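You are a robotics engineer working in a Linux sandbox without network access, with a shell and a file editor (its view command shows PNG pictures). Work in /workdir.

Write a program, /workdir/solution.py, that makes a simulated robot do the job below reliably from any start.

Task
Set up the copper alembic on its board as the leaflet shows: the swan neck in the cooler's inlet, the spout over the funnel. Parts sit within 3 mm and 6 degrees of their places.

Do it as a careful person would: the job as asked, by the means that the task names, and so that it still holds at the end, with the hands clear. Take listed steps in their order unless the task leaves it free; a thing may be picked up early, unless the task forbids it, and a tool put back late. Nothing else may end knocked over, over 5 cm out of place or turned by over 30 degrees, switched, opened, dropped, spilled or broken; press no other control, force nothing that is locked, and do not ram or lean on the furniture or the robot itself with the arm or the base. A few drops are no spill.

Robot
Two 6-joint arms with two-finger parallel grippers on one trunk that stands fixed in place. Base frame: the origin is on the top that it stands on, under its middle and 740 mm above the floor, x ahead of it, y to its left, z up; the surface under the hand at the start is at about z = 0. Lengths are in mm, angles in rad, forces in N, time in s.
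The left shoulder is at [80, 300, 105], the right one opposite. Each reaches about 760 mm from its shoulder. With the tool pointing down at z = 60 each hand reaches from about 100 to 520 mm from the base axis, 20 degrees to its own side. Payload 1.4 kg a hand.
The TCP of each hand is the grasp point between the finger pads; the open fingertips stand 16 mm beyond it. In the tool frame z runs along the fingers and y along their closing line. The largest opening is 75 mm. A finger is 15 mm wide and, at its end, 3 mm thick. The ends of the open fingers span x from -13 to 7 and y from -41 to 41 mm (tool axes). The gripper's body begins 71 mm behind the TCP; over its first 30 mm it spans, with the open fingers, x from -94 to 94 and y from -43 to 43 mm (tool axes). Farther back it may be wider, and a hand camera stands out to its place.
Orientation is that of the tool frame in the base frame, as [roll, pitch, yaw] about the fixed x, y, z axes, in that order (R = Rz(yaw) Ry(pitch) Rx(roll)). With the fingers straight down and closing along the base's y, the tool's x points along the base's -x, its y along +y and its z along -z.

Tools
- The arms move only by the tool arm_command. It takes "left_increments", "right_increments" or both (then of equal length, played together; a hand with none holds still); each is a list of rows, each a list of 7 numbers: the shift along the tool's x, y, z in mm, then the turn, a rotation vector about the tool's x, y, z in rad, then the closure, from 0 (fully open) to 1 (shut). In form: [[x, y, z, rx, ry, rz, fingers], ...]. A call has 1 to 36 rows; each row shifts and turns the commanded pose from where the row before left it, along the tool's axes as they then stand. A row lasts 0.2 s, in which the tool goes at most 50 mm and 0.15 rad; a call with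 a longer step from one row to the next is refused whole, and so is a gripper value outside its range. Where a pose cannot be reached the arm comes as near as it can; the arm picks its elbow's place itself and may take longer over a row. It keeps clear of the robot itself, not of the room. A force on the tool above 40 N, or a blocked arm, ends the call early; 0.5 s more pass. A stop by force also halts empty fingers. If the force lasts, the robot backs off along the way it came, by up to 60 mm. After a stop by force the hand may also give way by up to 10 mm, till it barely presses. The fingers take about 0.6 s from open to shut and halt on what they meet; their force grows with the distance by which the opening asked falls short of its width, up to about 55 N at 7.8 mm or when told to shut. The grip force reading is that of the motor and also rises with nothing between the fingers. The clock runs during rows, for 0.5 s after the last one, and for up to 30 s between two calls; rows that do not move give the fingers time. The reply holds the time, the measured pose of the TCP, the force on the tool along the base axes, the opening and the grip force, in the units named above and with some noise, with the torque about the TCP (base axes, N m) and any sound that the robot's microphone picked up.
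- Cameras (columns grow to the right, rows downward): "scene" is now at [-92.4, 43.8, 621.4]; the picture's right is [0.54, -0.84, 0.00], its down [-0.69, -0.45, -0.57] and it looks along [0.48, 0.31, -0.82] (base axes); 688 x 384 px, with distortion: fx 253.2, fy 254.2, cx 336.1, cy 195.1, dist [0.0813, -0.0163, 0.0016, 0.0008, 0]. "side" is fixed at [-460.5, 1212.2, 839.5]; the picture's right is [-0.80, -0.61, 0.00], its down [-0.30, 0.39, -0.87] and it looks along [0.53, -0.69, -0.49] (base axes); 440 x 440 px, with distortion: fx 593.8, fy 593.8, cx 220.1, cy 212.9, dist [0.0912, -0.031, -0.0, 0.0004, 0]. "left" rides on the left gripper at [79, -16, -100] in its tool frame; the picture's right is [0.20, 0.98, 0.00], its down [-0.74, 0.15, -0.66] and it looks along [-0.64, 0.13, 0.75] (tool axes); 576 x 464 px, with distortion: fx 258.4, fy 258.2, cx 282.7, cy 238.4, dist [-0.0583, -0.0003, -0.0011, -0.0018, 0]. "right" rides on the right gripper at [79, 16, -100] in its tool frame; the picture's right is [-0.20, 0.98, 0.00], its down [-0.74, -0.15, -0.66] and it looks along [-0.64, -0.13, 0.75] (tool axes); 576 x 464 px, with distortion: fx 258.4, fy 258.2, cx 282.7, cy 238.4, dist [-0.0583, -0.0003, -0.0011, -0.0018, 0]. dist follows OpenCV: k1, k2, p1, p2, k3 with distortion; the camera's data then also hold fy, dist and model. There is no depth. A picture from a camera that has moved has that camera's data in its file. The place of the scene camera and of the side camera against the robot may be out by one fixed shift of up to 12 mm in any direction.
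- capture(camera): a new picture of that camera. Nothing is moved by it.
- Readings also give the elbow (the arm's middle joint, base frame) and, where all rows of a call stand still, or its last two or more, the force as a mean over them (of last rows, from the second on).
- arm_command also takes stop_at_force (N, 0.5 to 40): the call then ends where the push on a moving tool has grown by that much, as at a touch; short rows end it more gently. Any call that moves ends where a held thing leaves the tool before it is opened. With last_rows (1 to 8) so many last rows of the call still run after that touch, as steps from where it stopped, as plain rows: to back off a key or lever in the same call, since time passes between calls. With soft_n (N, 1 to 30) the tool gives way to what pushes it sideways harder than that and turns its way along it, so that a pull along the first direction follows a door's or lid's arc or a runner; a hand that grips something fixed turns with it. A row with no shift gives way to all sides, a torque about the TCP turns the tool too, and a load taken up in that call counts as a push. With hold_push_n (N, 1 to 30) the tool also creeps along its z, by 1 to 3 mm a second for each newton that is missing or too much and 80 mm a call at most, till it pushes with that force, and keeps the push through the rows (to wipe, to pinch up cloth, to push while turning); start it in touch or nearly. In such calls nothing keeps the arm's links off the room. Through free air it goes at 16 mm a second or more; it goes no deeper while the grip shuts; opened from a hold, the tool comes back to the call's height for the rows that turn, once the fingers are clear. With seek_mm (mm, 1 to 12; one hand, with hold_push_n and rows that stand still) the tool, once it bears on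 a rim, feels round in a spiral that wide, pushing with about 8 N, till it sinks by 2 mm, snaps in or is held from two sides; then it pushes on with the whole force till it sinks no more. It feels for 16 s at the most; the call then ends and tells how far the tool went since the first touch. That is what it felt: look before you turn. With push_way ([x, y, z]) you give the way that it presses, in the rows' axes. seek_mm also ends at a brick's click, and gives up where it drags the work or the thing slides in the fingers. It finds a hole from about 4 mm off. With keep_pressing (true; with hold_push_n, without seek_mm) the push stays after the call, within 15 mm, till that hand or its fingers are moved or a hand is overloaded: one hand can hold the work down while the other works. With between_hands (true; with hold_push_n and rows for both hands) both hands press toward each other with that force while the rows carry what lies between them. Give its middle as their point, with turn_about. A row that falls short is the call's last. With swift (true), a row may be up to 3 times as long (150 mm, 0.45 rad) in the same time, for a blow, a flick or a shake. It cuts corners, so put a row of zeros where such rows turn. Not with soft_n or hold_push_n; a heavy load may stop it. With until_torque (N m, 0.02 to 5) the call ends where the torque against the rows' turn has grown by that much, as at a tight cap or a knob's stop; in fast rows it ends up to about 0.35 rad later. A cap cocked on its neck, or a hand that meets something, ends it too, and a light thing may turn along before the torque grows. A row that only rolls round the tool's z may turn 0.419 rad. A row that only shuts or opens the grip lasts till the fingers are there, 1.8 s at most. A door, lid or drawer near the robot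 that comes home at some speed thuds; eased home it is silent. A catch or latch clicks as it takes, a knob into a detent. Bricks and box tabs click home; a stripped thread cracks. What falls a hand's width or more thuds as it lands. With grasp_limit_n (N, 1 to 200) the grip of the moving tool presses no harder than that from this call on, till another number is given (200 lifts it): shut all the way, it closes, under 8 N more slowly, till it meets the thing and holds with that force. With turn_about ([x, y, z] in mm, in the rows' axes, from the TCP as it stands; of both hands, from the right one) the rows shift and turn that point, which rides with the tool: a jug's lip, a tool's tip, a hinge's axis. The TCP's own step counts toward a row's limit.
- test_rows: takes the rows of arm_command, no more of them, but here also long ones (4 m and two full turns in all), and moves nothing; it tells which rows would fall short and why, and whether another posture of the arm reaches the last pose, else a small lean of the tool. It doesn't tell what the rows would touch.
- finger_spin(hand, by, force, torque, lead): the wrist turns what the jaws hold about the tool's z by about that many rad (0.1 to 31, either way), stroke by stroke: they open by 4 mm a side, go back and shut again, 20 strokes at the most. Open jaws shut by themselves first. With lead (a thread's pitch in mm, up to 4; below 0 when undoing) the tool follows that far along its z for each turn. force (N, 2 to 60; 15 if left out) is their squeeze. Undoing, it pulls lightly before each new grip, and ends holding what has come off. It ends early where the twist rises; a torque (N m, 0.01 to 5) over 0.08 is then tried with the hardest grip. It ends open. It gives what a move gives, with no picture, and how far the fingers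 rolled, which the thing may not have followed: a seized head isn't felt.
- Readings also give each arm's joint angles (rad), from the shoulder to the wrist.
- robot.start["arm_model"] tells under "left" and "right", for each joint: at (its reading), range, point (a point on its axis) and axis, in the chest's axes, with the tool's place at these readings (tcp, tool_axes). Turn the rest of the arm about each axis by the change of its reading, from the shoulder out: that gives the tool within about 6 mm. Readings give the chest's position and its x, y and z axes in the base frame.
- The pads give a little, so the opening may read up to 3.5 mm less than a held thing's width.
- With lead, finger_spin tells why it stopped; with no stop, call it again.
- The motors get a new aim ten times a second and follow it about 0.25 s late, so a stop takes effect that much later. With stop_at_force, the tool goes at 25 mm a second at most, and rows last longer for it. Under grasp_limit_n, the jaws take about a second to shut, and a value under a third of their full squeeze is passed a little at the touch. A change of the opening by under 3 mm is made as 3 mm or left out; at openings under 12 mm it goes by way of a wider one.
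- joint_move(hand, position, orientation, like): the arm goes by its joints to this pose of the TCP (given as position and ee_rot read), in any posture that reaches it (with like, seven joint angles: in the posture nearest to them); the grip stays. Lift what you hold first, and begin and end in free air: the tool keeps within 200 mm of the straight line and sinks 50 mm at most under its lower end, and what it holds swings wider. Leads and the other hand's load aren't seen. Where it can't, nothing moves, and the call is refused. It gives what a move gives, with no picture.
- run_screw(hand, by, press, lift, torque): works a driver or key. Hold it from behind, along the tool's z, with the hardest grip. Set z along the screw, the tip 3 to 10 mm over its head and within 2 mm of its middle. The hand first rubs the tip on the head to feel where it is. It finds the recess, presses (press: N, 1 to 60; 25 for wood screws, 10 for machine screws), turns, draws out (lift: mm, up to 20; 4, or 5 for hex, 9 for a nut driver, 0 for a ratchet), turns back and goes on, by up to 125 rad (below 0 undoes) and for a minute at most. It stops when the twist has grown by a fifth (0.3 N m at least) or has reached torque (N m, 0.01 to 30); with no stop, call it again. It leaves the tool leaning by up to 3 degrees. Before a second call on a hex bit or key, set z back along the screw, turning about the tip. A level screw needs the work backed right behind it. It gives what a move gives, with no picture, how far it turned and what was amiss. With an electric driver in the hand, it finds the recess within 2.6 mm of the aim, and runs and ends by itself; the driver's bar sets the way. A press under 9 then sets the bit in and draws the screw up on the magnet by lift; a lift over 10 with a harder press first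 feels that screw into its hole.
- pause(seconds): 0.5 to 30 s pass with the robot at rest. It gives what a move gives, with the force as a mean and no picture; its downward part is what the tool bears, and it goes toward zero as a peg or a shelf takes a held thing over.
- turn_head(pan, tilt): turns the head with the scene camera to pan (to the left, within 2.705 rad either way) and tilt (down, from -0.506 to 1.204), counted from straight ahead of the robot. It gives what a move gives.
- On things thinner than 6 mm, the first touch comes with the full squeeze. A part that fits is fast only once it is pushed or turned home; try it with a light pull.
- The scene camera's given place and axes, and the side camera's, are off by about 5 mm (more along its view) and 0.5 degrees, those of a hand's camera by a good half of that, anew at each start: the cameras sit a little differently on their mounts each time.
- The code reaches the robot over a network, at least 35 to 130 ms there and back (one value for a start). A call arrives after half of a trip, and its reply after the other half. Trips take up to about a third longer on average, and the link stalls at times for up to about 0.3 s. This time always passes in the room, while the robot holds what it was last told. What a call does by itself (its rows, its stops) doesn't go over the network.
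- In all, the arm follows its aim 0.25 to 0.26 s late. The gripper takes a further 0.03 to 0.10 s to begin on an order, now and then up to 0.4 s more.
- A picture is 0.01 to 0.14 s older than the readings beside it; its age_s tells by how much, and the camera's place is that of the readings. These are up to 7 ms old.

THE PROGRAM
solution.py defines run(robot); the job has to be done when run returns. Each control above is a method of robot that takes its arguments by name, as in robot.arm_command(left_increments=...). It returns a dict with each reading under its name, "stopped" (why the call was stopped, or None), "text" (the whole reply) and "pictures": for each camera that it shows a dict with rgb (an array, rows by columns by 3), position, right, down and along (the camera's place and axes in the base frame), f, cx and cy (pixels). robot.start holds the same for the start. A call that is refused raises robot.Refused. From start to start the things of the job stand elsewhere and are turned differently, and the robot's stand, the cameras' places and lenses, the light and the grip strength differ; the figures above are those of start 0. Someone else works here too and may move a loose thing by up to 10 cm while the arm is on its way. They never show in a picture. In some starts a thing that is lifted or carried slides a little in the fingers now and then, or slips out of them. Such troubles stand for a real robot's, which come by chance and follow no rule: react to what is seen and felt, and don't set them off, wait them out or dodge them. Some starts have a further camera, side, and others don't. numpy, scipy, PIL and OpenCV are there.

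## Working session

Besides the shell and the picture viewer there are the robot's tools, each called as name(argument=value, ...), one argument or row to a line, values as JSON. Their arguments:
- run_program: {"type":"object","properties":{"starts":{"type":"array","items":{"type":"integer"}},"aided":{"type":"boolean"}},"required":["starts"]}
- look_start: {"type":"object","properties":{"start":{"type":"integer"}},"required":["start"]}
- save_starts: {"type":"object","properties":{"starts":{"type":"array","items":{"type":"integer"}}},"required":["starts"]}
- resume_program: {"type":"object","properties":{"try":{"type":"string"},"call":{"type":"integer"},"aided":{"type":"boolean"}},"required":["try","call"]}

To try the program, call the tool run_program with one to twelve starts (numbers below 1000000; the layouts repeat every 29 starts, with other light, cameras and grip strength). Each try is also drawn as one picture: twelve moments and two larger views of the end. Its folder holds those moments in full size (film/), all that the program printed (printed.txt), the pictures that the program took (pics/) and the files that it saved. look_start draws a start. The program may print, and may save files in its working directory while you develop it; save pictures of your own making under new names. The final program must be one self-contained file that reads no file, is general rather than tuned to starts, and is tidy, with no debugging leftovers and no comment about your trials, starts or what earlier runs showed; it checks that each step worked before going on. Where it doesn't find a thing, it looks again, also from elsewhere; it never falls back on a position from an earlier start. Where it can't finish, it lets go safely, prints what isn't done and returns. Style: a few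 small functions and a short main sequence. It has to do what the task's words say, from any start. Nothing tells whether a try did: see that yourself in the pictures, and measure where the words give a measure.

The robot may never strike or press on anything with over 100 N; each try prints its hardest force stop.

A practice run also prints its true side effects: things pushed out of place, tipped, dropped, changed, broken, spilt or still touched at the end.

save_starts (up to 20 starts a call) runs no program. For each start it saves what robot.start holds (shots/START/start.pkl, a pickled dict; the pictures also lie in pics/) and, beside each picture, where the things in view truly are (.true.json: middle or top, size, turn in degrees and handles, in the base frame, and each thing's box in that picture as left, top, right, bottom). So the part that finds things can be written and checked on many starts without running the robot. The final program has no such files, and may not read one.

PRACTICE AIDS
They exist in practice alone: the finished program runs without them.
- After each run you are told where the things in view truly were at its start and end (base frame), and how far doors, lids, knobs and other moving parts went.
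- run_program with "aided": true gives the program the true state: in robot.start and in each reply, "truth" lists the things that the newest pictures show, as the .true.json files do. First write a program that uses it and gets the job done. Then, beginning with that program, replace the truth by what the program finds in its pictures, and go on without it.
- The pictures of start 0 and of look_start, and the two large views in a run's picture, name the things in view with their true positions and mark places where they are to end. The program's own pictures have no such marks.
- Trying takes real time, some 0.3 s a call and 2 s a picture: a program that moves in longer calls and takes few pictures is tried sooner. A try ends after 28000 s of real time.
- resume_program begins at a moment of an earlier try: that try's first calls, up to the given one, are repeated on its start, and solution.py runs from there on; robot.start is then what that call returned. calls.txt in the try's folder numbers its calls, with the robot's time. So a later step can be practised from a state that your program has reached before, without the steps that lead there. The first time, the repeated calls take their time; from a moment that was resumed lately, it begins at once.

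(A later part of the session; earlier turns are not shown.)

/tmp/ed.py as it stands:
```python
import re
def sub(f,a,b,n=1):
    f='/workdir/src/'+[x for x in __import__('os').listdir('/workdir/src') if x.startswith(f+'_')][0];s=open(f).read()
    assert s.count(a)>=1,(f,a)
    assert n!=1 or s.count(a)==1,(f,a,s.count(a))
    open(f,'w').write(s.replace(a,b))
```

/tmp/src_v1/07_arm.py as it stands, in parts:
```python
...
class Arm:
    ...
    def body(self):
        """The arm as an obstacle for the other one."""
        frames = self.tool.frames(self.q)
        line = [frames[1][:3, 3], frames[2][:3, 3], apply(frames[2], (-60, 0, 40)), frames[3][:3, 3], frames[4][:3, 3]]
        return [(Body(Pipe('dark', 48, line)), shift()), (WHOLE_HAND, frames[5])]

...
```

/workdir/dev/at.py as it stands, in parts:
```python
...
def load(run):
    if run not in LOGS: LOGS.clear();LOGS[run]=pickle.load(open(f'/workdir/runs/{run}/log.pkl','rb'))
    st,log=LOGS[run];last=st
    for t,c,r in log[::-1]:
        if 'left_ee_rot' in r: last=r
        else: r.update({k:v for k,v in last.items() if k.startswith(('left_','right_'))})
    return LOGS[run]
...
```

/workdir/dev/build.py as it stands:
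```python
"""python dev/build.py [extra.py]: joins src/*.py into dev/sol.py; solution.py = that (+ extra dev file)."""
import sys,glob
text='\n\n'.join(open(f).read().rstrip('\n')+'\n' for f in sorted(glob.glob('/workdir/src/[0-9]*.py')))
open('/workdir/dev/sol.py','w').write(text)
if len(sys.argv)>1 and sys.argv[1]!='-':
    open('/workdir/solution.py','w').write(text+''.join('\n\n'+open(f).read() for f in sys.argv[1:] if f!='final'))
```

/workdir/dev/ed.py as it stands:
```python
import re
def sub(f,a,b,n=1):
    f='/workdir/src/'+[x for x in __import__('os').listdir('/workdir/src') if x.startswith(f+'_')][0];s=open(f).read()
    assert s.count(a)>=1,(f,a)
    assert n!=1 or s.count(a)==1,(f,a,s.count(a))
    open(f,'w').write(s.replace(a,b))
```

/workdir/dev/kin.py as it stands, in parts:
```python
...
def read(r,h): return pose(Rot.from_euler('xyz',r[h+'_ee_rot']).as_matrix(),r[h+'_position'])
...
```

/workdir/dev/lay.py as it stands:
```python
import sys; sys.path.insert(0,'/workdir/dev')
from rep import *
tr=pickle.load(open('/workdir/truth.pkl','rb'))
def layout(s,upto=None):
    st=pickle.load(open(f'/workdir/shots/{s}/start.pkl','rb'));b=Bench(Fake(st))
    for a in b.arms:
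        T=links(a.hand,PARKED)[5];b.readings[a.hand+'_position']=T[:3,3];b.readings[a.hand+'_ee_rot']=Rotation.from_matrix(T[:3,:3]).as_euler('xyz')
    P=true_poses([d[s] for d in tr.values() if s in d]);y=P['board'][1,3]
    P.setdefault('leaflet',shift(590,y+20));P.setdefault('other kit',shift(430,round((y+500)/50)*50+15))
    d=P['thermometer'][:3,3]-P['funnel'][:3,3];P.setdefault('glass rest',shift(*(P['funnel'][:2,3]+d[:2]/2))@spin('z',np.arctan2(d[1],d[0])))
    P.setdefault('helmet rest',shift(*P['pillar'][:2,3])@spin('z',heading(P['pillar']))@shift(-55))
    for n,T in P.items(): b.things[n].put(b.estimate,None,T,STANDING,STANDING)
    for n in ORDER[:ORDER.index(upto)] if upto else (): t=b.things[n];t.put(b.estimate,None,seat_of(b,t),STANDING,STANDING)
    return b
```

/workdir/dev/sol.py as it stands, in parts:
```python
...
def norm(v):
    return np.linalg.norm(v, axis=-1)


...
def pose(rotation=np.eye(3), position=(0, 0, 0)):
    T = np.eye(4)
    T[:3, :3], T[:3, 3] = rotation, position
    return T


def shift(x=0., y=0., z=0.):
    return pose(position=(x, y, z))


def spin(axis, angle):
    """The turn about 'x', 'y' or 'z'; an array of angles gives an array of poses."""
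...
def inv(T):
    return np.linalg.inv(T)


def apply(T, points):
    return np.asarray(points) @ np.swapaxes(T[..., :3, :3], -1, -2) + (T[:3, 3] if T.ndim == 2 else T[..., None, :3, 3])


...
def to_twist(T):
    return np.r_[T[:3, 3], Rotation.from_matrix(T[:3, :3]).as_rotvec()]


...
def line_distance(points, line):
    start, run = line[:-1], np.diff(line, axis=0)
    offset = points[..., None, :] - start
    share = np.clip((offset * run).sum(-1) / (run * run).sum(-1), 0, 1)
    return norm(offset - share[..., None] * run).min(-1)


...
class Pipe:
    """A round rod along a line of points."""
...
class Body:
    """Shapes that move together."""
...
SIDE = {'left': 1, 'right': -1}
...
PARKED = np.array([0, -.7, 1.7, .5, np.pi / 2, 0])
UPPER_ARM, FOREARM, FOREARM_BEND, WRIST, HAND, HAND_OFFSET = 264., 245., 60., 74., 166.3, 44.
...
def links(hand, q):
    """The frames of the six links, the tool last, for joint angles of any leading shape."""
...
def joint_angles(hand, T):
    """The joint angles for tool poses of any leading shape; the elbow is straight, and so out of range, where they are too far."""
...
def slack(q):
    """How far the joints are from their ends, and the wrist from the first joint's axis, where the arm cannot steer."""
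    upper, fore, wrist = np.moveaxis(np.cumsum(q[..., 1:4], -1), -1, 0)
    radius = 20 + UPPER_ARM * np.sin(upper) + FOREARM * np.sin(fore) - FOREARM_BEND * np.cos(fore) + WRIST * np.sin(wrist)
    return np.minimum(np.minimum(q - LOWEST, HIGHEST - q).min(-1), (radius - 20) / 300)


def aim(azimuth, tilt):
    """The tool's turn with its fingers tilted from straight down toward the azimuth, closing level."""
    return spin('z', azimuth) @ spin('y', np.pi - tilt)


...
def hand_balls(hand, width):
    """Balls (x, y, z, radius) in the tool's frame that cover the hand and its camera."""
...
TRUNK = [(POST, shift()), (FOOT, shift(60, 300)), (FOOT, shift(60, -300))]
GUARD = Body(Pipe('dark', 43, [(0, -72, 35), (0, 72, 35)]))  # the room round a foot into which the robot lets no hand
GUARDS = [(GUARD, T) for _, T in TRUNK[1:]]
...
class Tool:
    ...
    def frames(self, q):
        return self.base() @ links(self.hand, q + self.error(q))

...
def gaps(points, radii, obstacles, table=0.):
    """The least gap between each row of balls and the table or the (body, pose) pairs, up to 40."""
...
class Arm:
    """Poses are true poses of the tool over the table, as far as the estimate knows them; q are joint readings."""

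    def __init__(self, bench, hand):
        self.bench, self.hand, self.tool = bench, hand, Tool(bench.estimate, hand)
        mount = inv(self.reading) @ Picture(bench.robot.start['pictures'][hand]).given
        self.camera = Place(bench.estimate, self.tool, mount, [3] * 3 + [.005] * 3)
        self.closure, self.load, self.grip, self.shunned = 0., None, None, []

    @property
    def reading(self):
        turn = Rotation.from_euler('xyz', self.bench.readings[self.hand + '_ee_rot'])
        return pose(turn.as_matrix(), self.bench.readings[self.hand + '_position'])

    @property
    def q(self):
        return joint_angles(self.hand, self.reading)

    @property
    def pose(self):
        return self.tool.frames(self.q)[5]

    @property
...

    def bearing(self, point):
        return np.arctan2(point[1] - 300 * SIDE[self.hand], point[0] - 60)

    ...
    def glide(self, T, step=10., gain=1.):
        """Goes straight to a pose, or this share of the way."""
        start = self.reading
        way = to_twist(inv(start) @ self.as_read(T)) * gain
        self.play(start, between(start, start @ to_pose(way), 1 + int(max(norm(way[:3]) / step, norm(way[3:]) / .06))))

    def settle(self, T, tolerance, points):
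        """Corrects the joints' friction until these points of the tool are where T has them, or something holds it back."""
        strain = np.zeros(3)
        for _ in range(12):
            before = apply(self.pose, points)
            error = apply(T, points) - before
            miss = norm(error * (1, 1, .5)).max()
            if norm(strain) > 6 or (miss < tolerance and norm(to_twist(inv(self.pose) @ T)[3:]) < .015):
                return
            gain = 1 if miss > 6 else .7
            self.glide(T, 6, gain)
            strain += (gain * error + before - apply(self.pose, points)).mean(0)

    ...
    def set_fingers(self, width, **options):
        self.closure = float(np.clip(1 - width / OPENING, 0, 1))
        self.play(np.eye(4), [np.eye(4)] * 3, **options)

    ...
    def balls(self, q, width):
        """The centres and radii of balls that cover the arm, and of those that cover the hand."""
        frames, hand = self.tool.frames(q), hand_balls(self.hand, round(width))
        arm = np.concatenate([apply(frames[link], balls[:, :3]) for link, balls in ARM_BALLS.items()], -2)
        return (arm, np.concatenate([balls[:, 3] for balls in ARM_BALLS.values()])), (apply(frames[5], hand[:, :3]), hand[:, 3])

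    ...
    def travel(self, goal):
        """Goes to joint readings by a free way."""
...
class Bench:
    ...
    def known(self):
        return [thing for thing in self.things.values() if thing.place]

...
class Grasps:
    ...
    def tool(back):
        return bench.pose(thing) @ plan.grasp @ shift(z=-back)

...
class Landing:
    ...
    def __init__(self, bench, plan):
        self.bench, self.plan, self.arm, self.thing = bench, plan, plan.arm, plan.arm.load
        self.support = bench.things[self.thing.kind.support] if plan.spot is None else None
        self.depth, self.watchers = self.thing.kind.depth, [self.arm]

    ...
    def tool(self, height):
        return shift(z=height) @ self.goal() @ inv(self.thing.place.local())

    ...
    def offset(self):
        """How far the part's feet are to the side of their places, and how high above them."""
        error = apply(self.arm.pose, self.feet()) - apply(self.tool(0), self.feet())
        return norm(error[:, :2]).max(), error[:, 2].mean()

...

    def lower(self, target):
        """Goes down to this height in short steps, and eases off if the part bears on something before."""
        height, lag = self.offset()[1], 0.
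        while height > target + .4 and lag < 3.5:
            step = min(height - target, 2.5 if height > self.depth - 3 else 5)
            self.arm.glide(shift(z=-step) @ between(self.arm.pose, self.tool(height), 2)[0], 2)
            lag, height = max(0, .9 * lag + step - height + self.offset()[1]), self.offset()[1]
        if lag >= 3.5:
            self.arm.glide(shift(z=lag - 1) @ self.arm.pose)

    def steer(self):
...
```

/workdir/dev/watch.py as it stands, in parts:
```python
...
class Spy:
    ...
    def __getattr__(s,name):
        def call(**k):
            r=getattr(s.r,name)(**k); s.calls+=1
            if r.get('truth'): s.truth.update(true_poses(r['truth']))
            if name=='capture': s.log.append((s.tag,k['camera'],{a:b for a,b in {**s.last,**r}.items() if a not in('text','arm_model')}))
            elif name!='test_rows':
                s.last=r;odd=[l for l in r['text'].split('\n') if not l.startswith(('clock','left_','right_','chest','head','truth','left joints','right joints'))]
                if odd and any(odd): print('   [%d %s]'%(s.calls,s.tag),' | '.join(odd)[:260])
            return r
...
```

```bash
cd /workdir; cat > /tmp/e.py <<'E'
import sys; sys.path.insert(0,'/workdir/dev')
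from ed import sub
sub('07','''    def bearing(self, point):''','''    @property
    def give(self):
        """How far the joints' friction alone may leave the tool behind its command."""
        return 2 + norm(self.reading[:2, 3] - (60, 300 * SIDE[self.hand])) / 130

    def bearing(self, point):''')
sub('07',"if norm(strain) > 6 or","if norm(strain) > 1.5 * self.give or")
sub('11','''    def lower(self, target):
        """Goes down to this height in short steps, and eases off if the part bears on something before."""
        height, lag = self.offset()[1], 0.
        while height > target + .4 and lag < 3.5:''','''    def lower(self, target):
        """Goes down to this height in short steps. If it is held up before, it eases off, and presses a little harder next time."""
        height, lag, limit = self.offset()[1], 0., self.arm.give + 1.5 * self.stalls
        while height > target + .4 and lag < limit:''')
sub('11','''        if lag >= 3.5:
            self.arm.glide(shift(z=lag - 1) @ self.arm.pose)
''','''        if lag >= limit:
            self.arm.glide(shift(z=lag / 2) @ self.arm.pose)
            self.stalls = min(self.stalls + 1, 3)
''')
sub('11',"self.depth, self.watchers = self.thing.kind.depth, [self.arm]","self.depth, self.watchers, self.stalls = self.thing.kind.depth, [self.arm], 0")
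w=open('/workdir/dev/watch.py').read()
w=w.replace("            elif name!='test_rows':","            elif name=='test_rows':\n                if 'fall short' in r['text']: print('   [%d test]'%s.calls,r['text'][30:260])\n            else:")
open('/workdir/dev/watch.py','w').write(w)
E
python /tmp/e.py; python dev/build.py; cat > /tmp/x.py <<'E'
def run(robot):
    b=Bench(robot);arm=b.arms[1];q=arm.q;print(q.round(2),arm.reading.round(2),arm.width)
    for dz in (10,20,30,40,45,50,60):
        T=shift(z=-dz)@arm.reading;row=[*to_twist(inv(arm.reading)@T).tolist(),1.]
        print(dz,joint_angles('right',T).round(2),robot.test_rows(right_increments=[row])['text'][30:250])
E
python dev/build.py /tmp/x.py; sed -n 358,365p runs/025_start127/calls.txt
```

```text
358 613.1 s arm_command
359 615.0 s arm_command
360 615.1 s capture
361 619.9 s arm_command
362 622.3 s arm_command
363 622.4 s test_rows
364 623.6 s arm_command
```

resume_program(
  try="025_start127",
  call=362,
)

```text
start 127: the program crashed; ended at 622 s after 0 calls; force stops 0; side effects: cs pillar is still touched; picture: runs/026_start127/film.png
truly, at the start (base frame, mm): still board middle [265.0, -223.0, 12.0], turned -172.0 degrees; spirit burner middle [49.0, -131.0, 26.0], turned -29.0 degrees; burner tripod middle [287.0, -27.0, 40.0], turned -100.0 degrees; copper pot middle [207.0, 162.0, 46.0], turned 49.0 degrees; herb sieve middle [348.0, 145.0, 21.0], turned 87.0 degrees; herb column middle [414.0, -74.0, 31.0], turned -93.0 degrees; cooler pillar middle [429.0, -491.0, 84.0], turned -90.0 degrees; receiver bottle middle [318.0, -453.0, 30.0], turned 68.0 degrees; small funnel middle [172.0, -370.0, 42.0], turned -68.0 degrees; coil cooler middle [353.0, -600.0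, 50.0], turned 29.0 degrees; swan neck helmet middle [595.0, -484.0, 30.0], turned -7.0 degrees; still thermometer middle [195.0, -426.0, 58.0], turned -68.0 degrees; essence phial middle [307.0, 315.0, 38.0], turned -90.0 degrees; essence phial middle [245.0, 315.0, 38.0], turned -90.0 degrees; essence phial middle [369.0, 315.0, 38.0], turned -90.0 degrees; essence phial middle [307.0, 375.0, 38.0], turned -90.0 degrees
truly, at the end (base frame, mm): still board middle [265.0, -223.0, 12.0], turned -172.0 degrees; spirit burner middle [337.0, -233.0, 41.0], turned -112.0 degrees; burner tripod middle [337.0, -233.0, 51.0], turned -172.0 degrees; copper pot middle [337.0, -233.0, 129.0], turned -16.0 degrees; herb sieve middle [337.0, -233.0, 180.0], turned 45.0 degrees; herb column middle [336.0, -233.0, 197.0], turned -108.0 degrees; cooler pillar middle [192.0, -254.0, 115.0], turned -42.0 degrees; receiver bottle middle [318.0, -453.0, 30.0], turned 68.0 degrees; small funnel middle [172.0, -370.0, 42.0], turned -68.0 degrees; coil cooler middle [353.0, -600.0, 50.0], turned 29.0 degrees; swan neck helmet middle [595.0, -484.0, 30.0], turned -7.0 degrees; still thermometer middle [195.0, -426.0, 58.0], turned -68.0 degrees; glass rest middle [184.0, -398.0, 20.0], turned -68.0 degrees; helmet rest middle [429.0, -436.0, 20.0], turned -90.0 degrees; leaflet middle [576.0, -146.0, 133.0], turned -90.0 degrees; stepped side middle [430.0, 315.0, 92.0], turned 180.0 degrees
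Traceback (most recent call last):
  File "solution.py", line 1964, in run
    b=Bench(robot);arm=b.arms[1];q=arm.q;print(q.round(2),arm.reading.round(2),arm.width)
  File "solution.py", line 1167, in __init__
    self.arms = [Arm(self, hand) for hand in SIDE]
                 ~~~^^^^^^^^^^^^
  File "solution.py", line 931, in __init__
    mount = inv(self.reading) @ Picture(bench.robot.start['pictures'][hand]).given
                                        ~~~~~~~~~~~~~~~~~~~~~~~~~~~~~^^^^^^
KeyError: 'left'
```

```bash
cd /workdir; cat > /tmp/x.py <<'E'
def run(robot):
    r=robot.start;R=pose(Rotation.from_euler('xyz',r['right_ee_rot']).as_matrix(),r['right_position'])
    print(joint_angles('right',R).round(2),R[:3,3],r['right_width'])
    for dz in (10,20,30,40,45,50,60):
        T=shift(z=-dz)@R;row=[*to_twist(inv(R)@T).tolist(),1.]
        print(dz,joint_angles('right',T).round(2),robot.test_rows(right_increments=[row])['text'][30:250])
E
python dev/build.py /tmp/x.py
```

```text
(no output)
```

resume_program(
  try="025_start127",
  call=362,
)

```text
start 127: the program ran to its end; ended at 623 s after 7 calls; force stops 0; side effects: cs pillar is still touched; picture: runs/027_start127/film.png
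truly, at the start (base frame, mm): still board middle [265.0, -223.0, 12.0], turned -172.0 degrees; spirit burner middle [49.0, -131.0, 26.0], turned -29.0 degrees; burner tripod middle [287.0, -27.0, 40.0], turned -100.0 degrees; copper pot middle [207.0, 162.0, 46.0], turned 49.0 degrees; herb sieve middle [348.0, 145.0, 21.0], turned 87.0 degrees; herb column middle [414.0, -74.0, 31.0], turned -93.0 degrees; cooler pillar middle [429.0, -491.0, 84.0], turned -90.0 degrees; receiver bottle middle [318.0, -453.0, 30.0], turned 68.0 degrees; small funnel middle [172.0, -370.0, 42.0], turned -68.0 degrees; coil cooler middle [353.0, -600.0, 50.0], turned 29.0 degrees; swan neck helmet middle [595.0, -484.0, 30.0], turned -7.0 degrees; still thermometer middle [195.0, -426.0, 58.0], turned -68.0 degrees; essence phial middle [307.0, 315.0, 38.0], turned -90.0 degrees; essence phial middle [245.0, 315.0, 38.0], turned -90.0 degrees; essence phial middle [369.0, 315.0, 38.0], turned -90.0 degrees; essence phial middle [307.0, 375.0, 38.0], turned -90.0 degrees
truly, at the end (base frame, mm): still board middle [265.0, -223.0, 12.0], turned -172.0 degrees; spirit burner middle [337.0, -233.0, 41.0], turned -112.0 degrees; burner tripod middle [337.0, -233.0, 51.0], turned -172.0 degrees; copper pot middle [337.0, -233.0, 129.0], turned -16.0 degrees; herb column middle [336.0, -233.0, 197.0], turned -108.0 degrees; cooler pillar middle [192.0, -254.0, 115.0], turned -42.0 degrees; receiver bottle middle [318.0, -453.0, 30.0], turned 68.0 degrees; small funnel middle [172.0, -370.0, 42.0], turned -68.0 degrees; coil cooler middle [353.0, -600.0, 50.0], turned 29.0 degrees; swan neck helmet middle [595.0, -484.0, 30.0], turned -7.0 degrees; still thermometer middle [195.0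, -426.0, 58.0], turned -68.0 degrees; glass rest middle [184.0, -398.0, 20.0], turned -68.0 degrees; helmet rest middle [429.0, -436.0, 20.0], turned -90.0 degrees; leaflet middle [576.0, -146.0, 133.0], turned -90.0 degrees; stepped side middle [430.0, 315.0, 92.0], turned 180.0 degrees; essence phial middle [307.0, 315.0, 38.0], turned -90.0 degrees
[ 0.43 -0.69  2.13  1.29  1.61 -0.  ] [ 192.3 -247.4  162.9] 30.7
10 [ 0.43 -0.71  2.17  1.26  1.61 -0.  ] 
20 [ 0.43 -0.72  2.22  1.23  1.61 -0.  ] 
30 [ 0.43 -0.73  2.26  1.2   1.61 -0.  ] 
40 [ 0.43 -0.74  2.31  1.16  1.61 -0.  ] 
45 [ 0.43 -0.75  2.33  1.15  1.61 -0.  ] ow 1 (row 1: the arm would meet the robot's body; short by 4.0 mm and 0.0 rad; no clear posture reaches the last pose from here; it does with the tool turned by [-0.209, -0.105, -0.105] rad about the base axes)
50 [ 0.43 -0.75  2.35  1.13  1.61 -0.  ] ow 1 (row 1: the arm would meet the robot's body; short by 9.0 mm and 0.0 rad; no clear posture reaches the last pose from here; it does with the tool turned by [-0.209, -0.105, -0.105] rad about the base axes)
60 [ 0.43 -0.76  2.39  1.1   1.61 -0.  ] ow 1 (row 1: the arm would meet the robot's body; short by 19.0 mm and 0.0 rad; no clear posture reaches the last pose from here; it does with the tool turned by [-0.227, 0.105, -0.087] rad about the base axes)
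```

```bash
cd /workdir; cat > /tmp/x.py <<'E'
import pickle
def run(robot):
    b=Bench(robot);R=np.random.default_rng(1);out=[]
    for arm in b.arms: arm.travel(np.r_[arm.q[0], PARKED[1:]])
    arm=b.arms[1];arm.travel(joint_angles('right',shift(260,-300,230)@aim(0,.6)));arm.set_fingers(55);n=0
    while n<1100:
        T=aim(R.normal()*.8,R.uniform(-.5,1.5))@spin('z',R.normal()*.3*(n%2))
        T[:3,3]=R.uniform(130,330),-300+R.uniform(-70,70),R.uniform(25,300)
        q=joint_angles('right',T)
        if slack(q)<.02: continue
        f=links('right',q);H=hand_balls('right',55);P=apply(f[5],H[:,:3])
        if gaps(P[None],H[:,3],TRUNK+GUARDS)[0]<1: continue
        if (line_distance(P,np.array([f[1][:3,3],f[2][:3,3]]))-H[:,3]).min()>85 and R.uniform()>.04: continue
        n+=1
        try: t=robot.test_rows(right_increments=[[*to_twist(inv(arm.reading)@T).tolist(),arm.closure]])['text']
        except robot.Refused as e: t='refused %s'%e
        out.append((q,T,55,t))
    pickle.dump(out,open('self.pkl','wb'))
    from collections import Counter
    import re
    print(Counter(re.sub(r'[-\d.]+','#',o[3])[36:130] for o in out).most_common(5))
E
python dev/build.py /tmp/x.py
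```

```text
(no output)
```

run_program(
  starts=[0],
  aided=true,
)

```text
start 0: the program ran to its end; ended at 148 s after 1104 calls; force stops 0; side effects: none; picture: runs/028_start0/film.png
truly, at the start (base frame, mm): still board middle [298.0, 186.0, 12.0], turned 143.0 degrees; spirit burner middle [119.0, 429.0, 26.0], turned -21.0 degrees; burner tripod middle [276.0, 440.0, 40.0], turned 126.0 degrees; copper pot middle [155.0, 590.0, 46.0], turned 11.0 degrees; herb sieve middle [342.0, 607.0, 21.0], turned 42.0 degrees; herb column middle [494.0, 528.0, 31.0], turned -95.0 degrees; cooler pillar middle [446.0, -122.0, 84.0], turned -88.0 degrees; receiver bottle middle [297.0, -243.0, 30.0], turned 92.0 degrees; small funnel middle [150.0, -36.0, 42.0], turned -69.0 degrees; coil cooler middle [305.0, -73.0, 50.0], turned 23.0 degrees; swan neck helmet middle [470.0, -76.0, 52.0], turned -63.0 degrees; still thermometer middle [171.0, -92.0, 58.0], turned -69.0 degrees; leaflet middle [605.0, 228.0, 133.0], turned -88.0 degrees; helmet rest middle [444.0, -67.0, 20.0], turned -88.0 degrees; glass rest middle [160.0, -64.0, 20.0], turned -69.0 degrees; stepped side middle [430.0, 715.0, 92.0], turned 180.0 degrees
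truly, at the end (base frame, mm): still board middle [298.0, 186.0, 12.0], turned 143.0 degrees; spirit burner middle [119.0, 429.0, 26.0], turned -21.0 degrees; burner tripod middle [276.0, 440.0, 40.0], turned 126.0 degrees; copper pot middle [155.0, 590.0, 46.0], turned 11.0 degrees; herb sieve middle [342.0, 607.0, 21.0], turned 42.0 degrees; herb column middle [494.0, 528.0, 31.0], turned -95.0 degrees; cooler pillar middle [446.0, -122.0, 84.0], turned -88.0 degrees; receiver bottle middle [297.0, -243.0, 30.0], turned 92.0 degrees; small funnel middle [150.0, -36.0, 42.0], turned -69.0 degrees; coil cooler middle [305.0, -73.0, 50.0], turned 23.0 degrees; swan neck helmet middle [470.0, -76.0, 52.0], turned -63.0 degrees; still thermometer middle [171.0, -92.0, 58.0], turned -69.0 degrees; glass rest middle [160.0, -64.0, 20.0], turned -69.0 degrees; helmet rest middle [444.0, -67.0, 20.0], turned -88.0 degrees
[('', 1005), ("row #: the arm would meet the robot's body; short by # mm and # rad; no clear posture reaches ", 57), ("row #: the arm would meet the robot's body; short by # mm and # rad; another posture of the ar", 38)]
```

```bash
cd /workdir; python dev/build.py dev/watch.py; cat > /tmp/k.py <<'E'
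import sys; sys.path.insert(0,'/workdir/dev')
from rep import *
D=pickle.load(open('runs/028_start0/self.pkl','rb'))
D+=[(links('right',q)[5] is None or q,T,55,t) for q,T,g,t in pickle.load(open('runs/022_start0/self.pkl','rb')) if 'at its end' not in t and gaps(apply(T,hand_balls('right',55)[:,:3])[None],hand_balls('right',55)[:,3],TRUNK+GUARDS)[0]>1]
bad=np.array(['body' in d[3] for d in D]);H=hand_balls('right',55);print(len(D),bad.sum(),bad[1100:].sum())
F=links('right',np.array([d[0] for d in D]));P=apply(F[5],H[:,:3])
P0=apply(inv(F[0]),P);P1=apply(inv(F[1]),P)
def score(g,name):
    R=np.percentile(g[bad],97);return ((g[~bad]>R).mean().round(2),name,R.round(1))
res=[]
for x,z in product((0,10,20),range(-40,70,10)): res.append(score((norm(P0-np.clip(P0,(x,0,-100),(x,0,z)))-H[:,3]).min(1),('turret',x,z)))
for x,z in product((-10,0,10,20),(0,40,80,120,200,264)): res.append(score((norm(P1-np.clip(P1,(x,0,0),(x,0,z)))-H[:,3]).min(1),('upper',x,z)))
for r in sorted(res)[::-1][:6]: print(r)
g=(norm(P1-np.clip(P1,(0,0,0),(0,0,264)))-H[:,3]);i=g.argmin(1)
for k in np.flatnonzero(bad)[::7]: print(D[k][0].round(2),g[k].min().round(),P1[k,i[k]].round(),H[i[k]].round(),D[k][3][78:130])
E
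export OMP_NUM_THREADS=1; ulimit -v 1900000; timeout 300 python /tmp/k.py
```

```text
1711 103 8
(np.float64(0.75), ('turret', 20, 10), np.float64(68.6))
(np.float64(0.75), ('turret', 10, 0), np.float64(80.1))
(np.float64(0.75), ('turret', 10, -10), np.float64(83.9))
(np.float64(0.75), ('turret', 0, 0), np.float64(87.3))
(np.float64(0.75), ('turret', 0, -10), np.float64(91.7))
(np.float64(0.75), ('turret', 0, -20), np.float64(95.4))
[-0.2  -0.63  2.42  1.25  1.56  0.11] 25.0 [36. 30. 72.] [  82.   16. -112.   22.] ; short by 17.0 mm and 0.052 rad; no clear posture r
[ 0.04 -0.51  2.38  1.32  1.6  -0.58] 50.0 [ 51.   3. -19.] [  2.  38. -30.   5.] ; short by 3.0 mm and 0.017 rad; no clear posture re
[ 0.33 -0.2   2.4   1.34  1.72 -0.68] 44.0 [ 45. -17. -10.] [  2.  41. -36.   5.] ; short by 10.0 mm and 0.07 rad; no clear posture re
[ 0.14 -0.59  2.53  0.71  1.91  0.22] 47.0 [ 58.  23. -30.] [  82.   16. -112.   22.] ; short by 12.0 mm and 0.017 rad; no clear posture r
[-0.6  -0.75  2.64  0.74  0.88 -0.84] 58.0 [ 39. -29. -63.] [  82.   16. -112.   22.] ; short by 46.0 mm and 0.14 rad; another posture of 
[ 1.22 -1.02  2.6   1.1   2.5   1.01] 45.0 [ 28.  26. -56.] [  82.   16. -112.   22.] ; short by 24.0 mm and 0.052 rad; another posture of
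[ 0.32 -0.41  2.38  1.28  1.63 -0.34] 30.0 [ 42. -30.  79.] [  82.   16. -112.   22.] ; short by 13.0 mm and 0.07 rad; no clear posture re
[ 0.2  -0.58  2.57  0.61  1.63  0.09] 47.0 [ 54.  24. -34.] [  82.   16. -112.   22.] ; short by 24.0 mm and 0.017 rad; another posture of
[-1.03 -0.79  2.62  1.02  0.39 -1.26] 53.0 [ 29.   6. -69.] [  82.   16. -112.   22.] ; short by 49.0 mm and 0.279 rad; another posture of
[-0.52 -0.75  2.63  0.89  0.48 -1.16] 66.0 [ 39.  -2. -78.] [  82.   16. -112.   22.] ; short by 49.0 mm and 0.349 rad; another posture of
[-0.28 -0.67  2.42  1.22  1.41 -0.27] 14.0 [34. -9. 65.] [  82.   16. -112.   22.] ; short by 39.0 mm and 0.087 rad; no clear posture r
[ 0.08 -1.14  2.92  0.23  1.23 -0.15] 68.0 [-16.  15. -87.] [  82.   16. -112.   22.] ; short by 64.0 mm and 0.279 rad; another posture of
[-1.11 -1.17  2.6   0.87  0.25 -0.94] 51.0 [ 39.  30. -54.] [  82.   16. -112.   22.] ; short by 13.0 mm and 0.209 rad; another posture of
[ 0.31 -1.35  2.86  0.53  2.43  0.37] 58.0 [-21.  -2. -77.] [  82.   16. -112.   22.] ; short by 53.0 mm and 0.349 rad; another posture of
[ 1.09 -0.62  2.46  1.16  1.34 -1.03] 56.0 [ 56.  11. -24.] [  2.  48. -54.   5.] ; short by 12.0 mm and 0.052 rad; no clear posture r
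```

```bash
cd /workdir; cat >> /tmp/k.py <<'E'
print('---')
keep=np.array(['another posture' not in d[3] for d in D]);cam=np.argmax(H[:,0]);print(H[cam],(bad&keep).sum())
up=(norm(P1-np.clip(P1,(0,0,0),(0,0,264)))-H[:,3])
W=P-(60,-300,0);res=[]
for z,extra,Ru in product((60,80,100,120,140),(0,5,10,15),(25,30,35,40,45)):
    r=H[:,3]+extra*(np.arange(len(H))==cam)
    gu=(up+H[:,3]-r).min(1)-Ru;gg=(norm(W-np.clip(W,(0,-72,35),(0,72,35)))-r).min(1)-43
    gt=(norm(W-np.clip(W,(0,0,0),(0,0,z)))-r).min(1)
    for Rt in range(50,90,3):
        ok=(gu>2)&(gg>2)&(gt>Rt+2);res.append(((ok&bad&keep).sum()*8+(~ok&~bad).sum(),(ok&bad&keep).sum(),(~ok&~bad).sum(),z,extra,Ru,Rt))
for r in sorted(res)[:8]+[r for r in sorted(res) if r[4]==0][:3]: print([int(x) for x in r])
E
export OMP_NUM_THREADS=1; ulimit -v 1900000; timeout 300 python /tmp/k.py | sed -n '/---/,$p'
```

```text
---
[  82.   16. -112.   22.] 62
[106, 5, 66, 80, 0, 35, 74]
[111, 8, 47, 80, 0, 35, 71]
[113, 8, 49, 80, 5, 30, 68]
[115, 4, 83, 80, 0, 35, 77]
[119, 6, 71, 60, 0, 35, 80]
[120, 5, 80, 100, 0, 35, 71]
[120, 6, 72, 80, 0, 30, 77]
[121, 6, 73, 60, 5, 30, 77]
[106, 5, 66, 80, 0, 35, 74]
[111, 8, 47, 80, 0, 35, 71]
[115, 4, 83, 80, 0, 35, 77]
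```

```bash
cd /workdir; cat > /tmp/e.py <<'E'
import sys; sys.path.insert(0,'/workdir/dev')
from ed import sub
sub('04',"""GUARD = Body(Pipe('dark', 43, [(0, -72, 35), (0, 72, 35)]))  # the room round a foot into which the robot lets no hand
GUARDS = [(GUARD, T) for _, T in TRUNK[1:]]""","""
# The room round the feet and round an upper arm into which the robot lets no hand.
FOOT_GUARD = Body(Pipe('dark', 43, [(0, -72, 35), (0, 72, 35)]), Pipe('dark', 74, [(0, 0, 0), (0, 0, 80)]))
ARM_GUARD = Body(Pipe('dark', 35, [(0, 0, 0), (0, 0, UPPER_ARM)]))
GUARDS = [(FOOT_GUARD, T) for _, T in TRUNK[1:]]""")
sub('07','''        arm, hand = self.balls(q, self.width if width is None else width)
        gap = np.minimum(gaps(*arm, obstacles + TRUNK[:1]), gaps(*hand, obstacles + TRUNK + GUARDS, self.bench.floor))
        if load:
            points = apply(self.tool.frames(q)[5] @ load[1], load[0].skin)
''','''        (arm, hand), frames = self.balls(q, self.width if width is None else width), self.tool.frames(q)
        gap = np.min([gaps(*arm, obstacles + TRUNK[:1]), gaps(*hand, obstacles + TRUNK + GUARDS, self.bench.floor),
                      gaps(apply(inv(frames[1]), hand[0]), hand[1], [(ARM_GUARD, shift())], -np.inf)], axis=0)
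        if load:
            points = apply(frames[5] @ load[1], load[0].skin)
''')
E
python /tmp/e.py; python dev/build.py dev/watch.py; export OMP_NUM_THREADS=1 OPENBLAS_NUM_THREADS=1; ulimit -v 1900000
(timeout 570 python dev/plan2.py 0,1,2,3,4,5,6,7,9,10,11,12,13,14 ) > /tmp/o1 2>&1 &
(timeout 570 python dev/plan2.py 15,16,17,18,19,20,21,22,23,25,26,27,28,8,24) > /tmp/o2 2>&1; wait; wc -l /tmp/o1 /tmp/o2; cat /tmp/o1 /tmp/o2 | awk '/spot|air|FAIL|m0\.[0-3]|SEAT0\.[0-4]/'
```

```text
  154 /tmp/o1
  165 /tmp/o2
  319 total
0 helmet r(z70 t21 m0.45) spot0.46 l(z70 t46 m0.76) SEAT0.89 6s
4 bottle r(z32 t21 m0.21) spot0.36 r(z32 t14 m0.70) SEAT0.77 30s
4 helmet r(z70 t28 m0.42) spot0.46 r(z70 t42 m0.80) SEAT0.93 12s
7 cooler r(z64 t28 m0.48) spot0.51 l(z64 t28 m0.97) SEAT0.99 5s
7 helmet r(z70 t21 m0.46) spot0.48 l(z70 t42 m0.85) SEAT0.92 7s
9 cooler r(z64 t21 m0.45) spot0.49 l(z64 t35 m0.90) SEAT0.96 4s
9 helmet r(z70 t28 m0.45) spot0.45 l(z70 t46 m0.75) SEAT0.88 6s
10 bottle r(z32 t21 m0.37) SEAT0.75 3s
10 cooler r(z64 t21 m0.44) spot0.47 r(z64 t21 m0.81) SEAT0.93 3s
11 helmet r(z70 t21 m0.41) spot0.44 r(z70 t46 m0.69) SEAT0.86 11s
12 cooler r(z64 t28 m0.49) spot0.51 r(z64 t28 m0.86) SEAT0.96 3s
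13 helmet r(z70 t21 m0.44) spot0.46 r(z70 t49 m0.71) SEAT0.89 8s
14 bottle r(z32 t21 m0.40) spot0.43 l(z32 t14 m0.68) SEAT0.76 8s
14 cooler r(z64 t28 m0.52) spot0.52 l(z64 t28 m0.93) SEAT0.96 4s
16 cooler r(z64 t28 m0.46) spot0.48 r(z64 t28 m0.77) SEAT0.90 3s
16 helmet r(z70 t28 m0.43) spot0.46 r(z70 t42 m0.82) SEAT0.93 11s
17 column !!FAIL 0s
18 cooler r(z64 t28 m0.44) spot0.47 r(z64 t35 m0.84) SEAT0.96 3s
18 helmet r(z70 t21 m0.43) spot0.44 l(z70 t52 m0.68) SEAT0.83 10s
19 helmet r(z70 t21 m0.44) spot0.45 r(z70 t46 m0.69) SEAT0.89 8s
23 burner l(z28 t52 m0.32) SEAT0.62 2s
23 helmet r(z70 t21 m0.45) spot0.45 l(z70 t49 m0.74) SEAT0.87 6s
26 helmet r(z70 t21 m0.42) spot0.47 l(z70 t42 m0.81) SEAT0.91 16s
27 burner l(z28 t35 m0.38) SEAT0.72 2s
28 helmet r(z70 t21 m0.44) spot0.45 l(z70 t46 m0.73) SEAT0.88 6s
8 cooler r(z64 t28 m0.43) spot0.47 r(z64 t28 m0.81) SEAT0.84 9s
8 helmet r(z70 t49 m0.29) spot0.32 r(z33 t42 m0.37) SEAT0.48 47s
8 thermometer r(z92 t49 m0.11) air0.23 l(z51 t98 m0.00) SEAT0.65 5s
24 cooler r(z64 t21 m0.43) spot0.48 r(z64 t28 m0.88) SEAT0.89 4s
24 helmet r(z70 t49 m0.26) spot0.31 r(z33 t42 m0.41) SEAT0.56 24s
24 thermometer r(z92 t21 m0.08) air0.20 l(z51 t98 m0.00) SEAT0.65 5s
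```

```bash
cd /workdir; cat > /tmp/t.py <<'E'
import sys; sys.path.insert(0,'/workdir/dev')
from lay import *
b=layout(17,'column');t=b.things['column'];T=b.pose(t);print(T[:3,3],b.pose(b.things['other kit'])[:3,3],b.pose(b.things['board'])[:3,3],17 in tr['stepped side'])
for o in b.known():
    if o is not t:
        g=gaps(apply(T,t.body.skin)[None],np.zeros(1),[(o.body,b.pose(o))],-99)[0]
        if g<40: print(o.name,g)
for s in range(29):
    b=layout(s);print(s,int(b.pose(b.things['board'])[1,3]),int(b.pose(b.things['other kit'])[1,3]),s in tr['stepped side'],end=' | ')
E
export OMP_NUM_THREADS=1; ulimit -v 1900000; timeout 300 python /tmp/t.py; ls runs | grep "start17\|start75\|start104"; sed -n '/take column/,/put column/p' runs/023_start104/trace.txt
```

```text
[539. 267.   0.] [430. 465.   0.] [381.  44.   0.] True
leaflet -1.2020984024422887
0 186 715 True | 1 87 615 True | 2 234 765 False | 3 -115 415 True | 4 -235 315 True | 5 95 615 True | 6 -196 315 True | 7 93 615 True | 8 -337 165 False | 9 194 715 True | 10 -229 315 True | 11 -223 315 False | 12 -327 165 False | 13 207 715 True | 14 61 565 True | 15 -206 315 True | 16 -289 215 False | 17 44 465 True | 18 222 715 True | 19 -78 415 True | 20 200 715 True | 21 -300 215 False | 22 93 615 True | 23 196 715 True | 24 -319 215 False | 25 -393 115 False | 26 -20 515 True | 27 189 715 True | 28 115 615 True | 008_start17
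009_start17
011_start17
019_start75
023_start104
-- take column call 297 pic 86
   plan left merit 0.88 tilt 35 Grip(y=0, z=50, width=52, opening=75.0, merit=1.0, roll=0.0) False
-- put column call 311 pic 91
```

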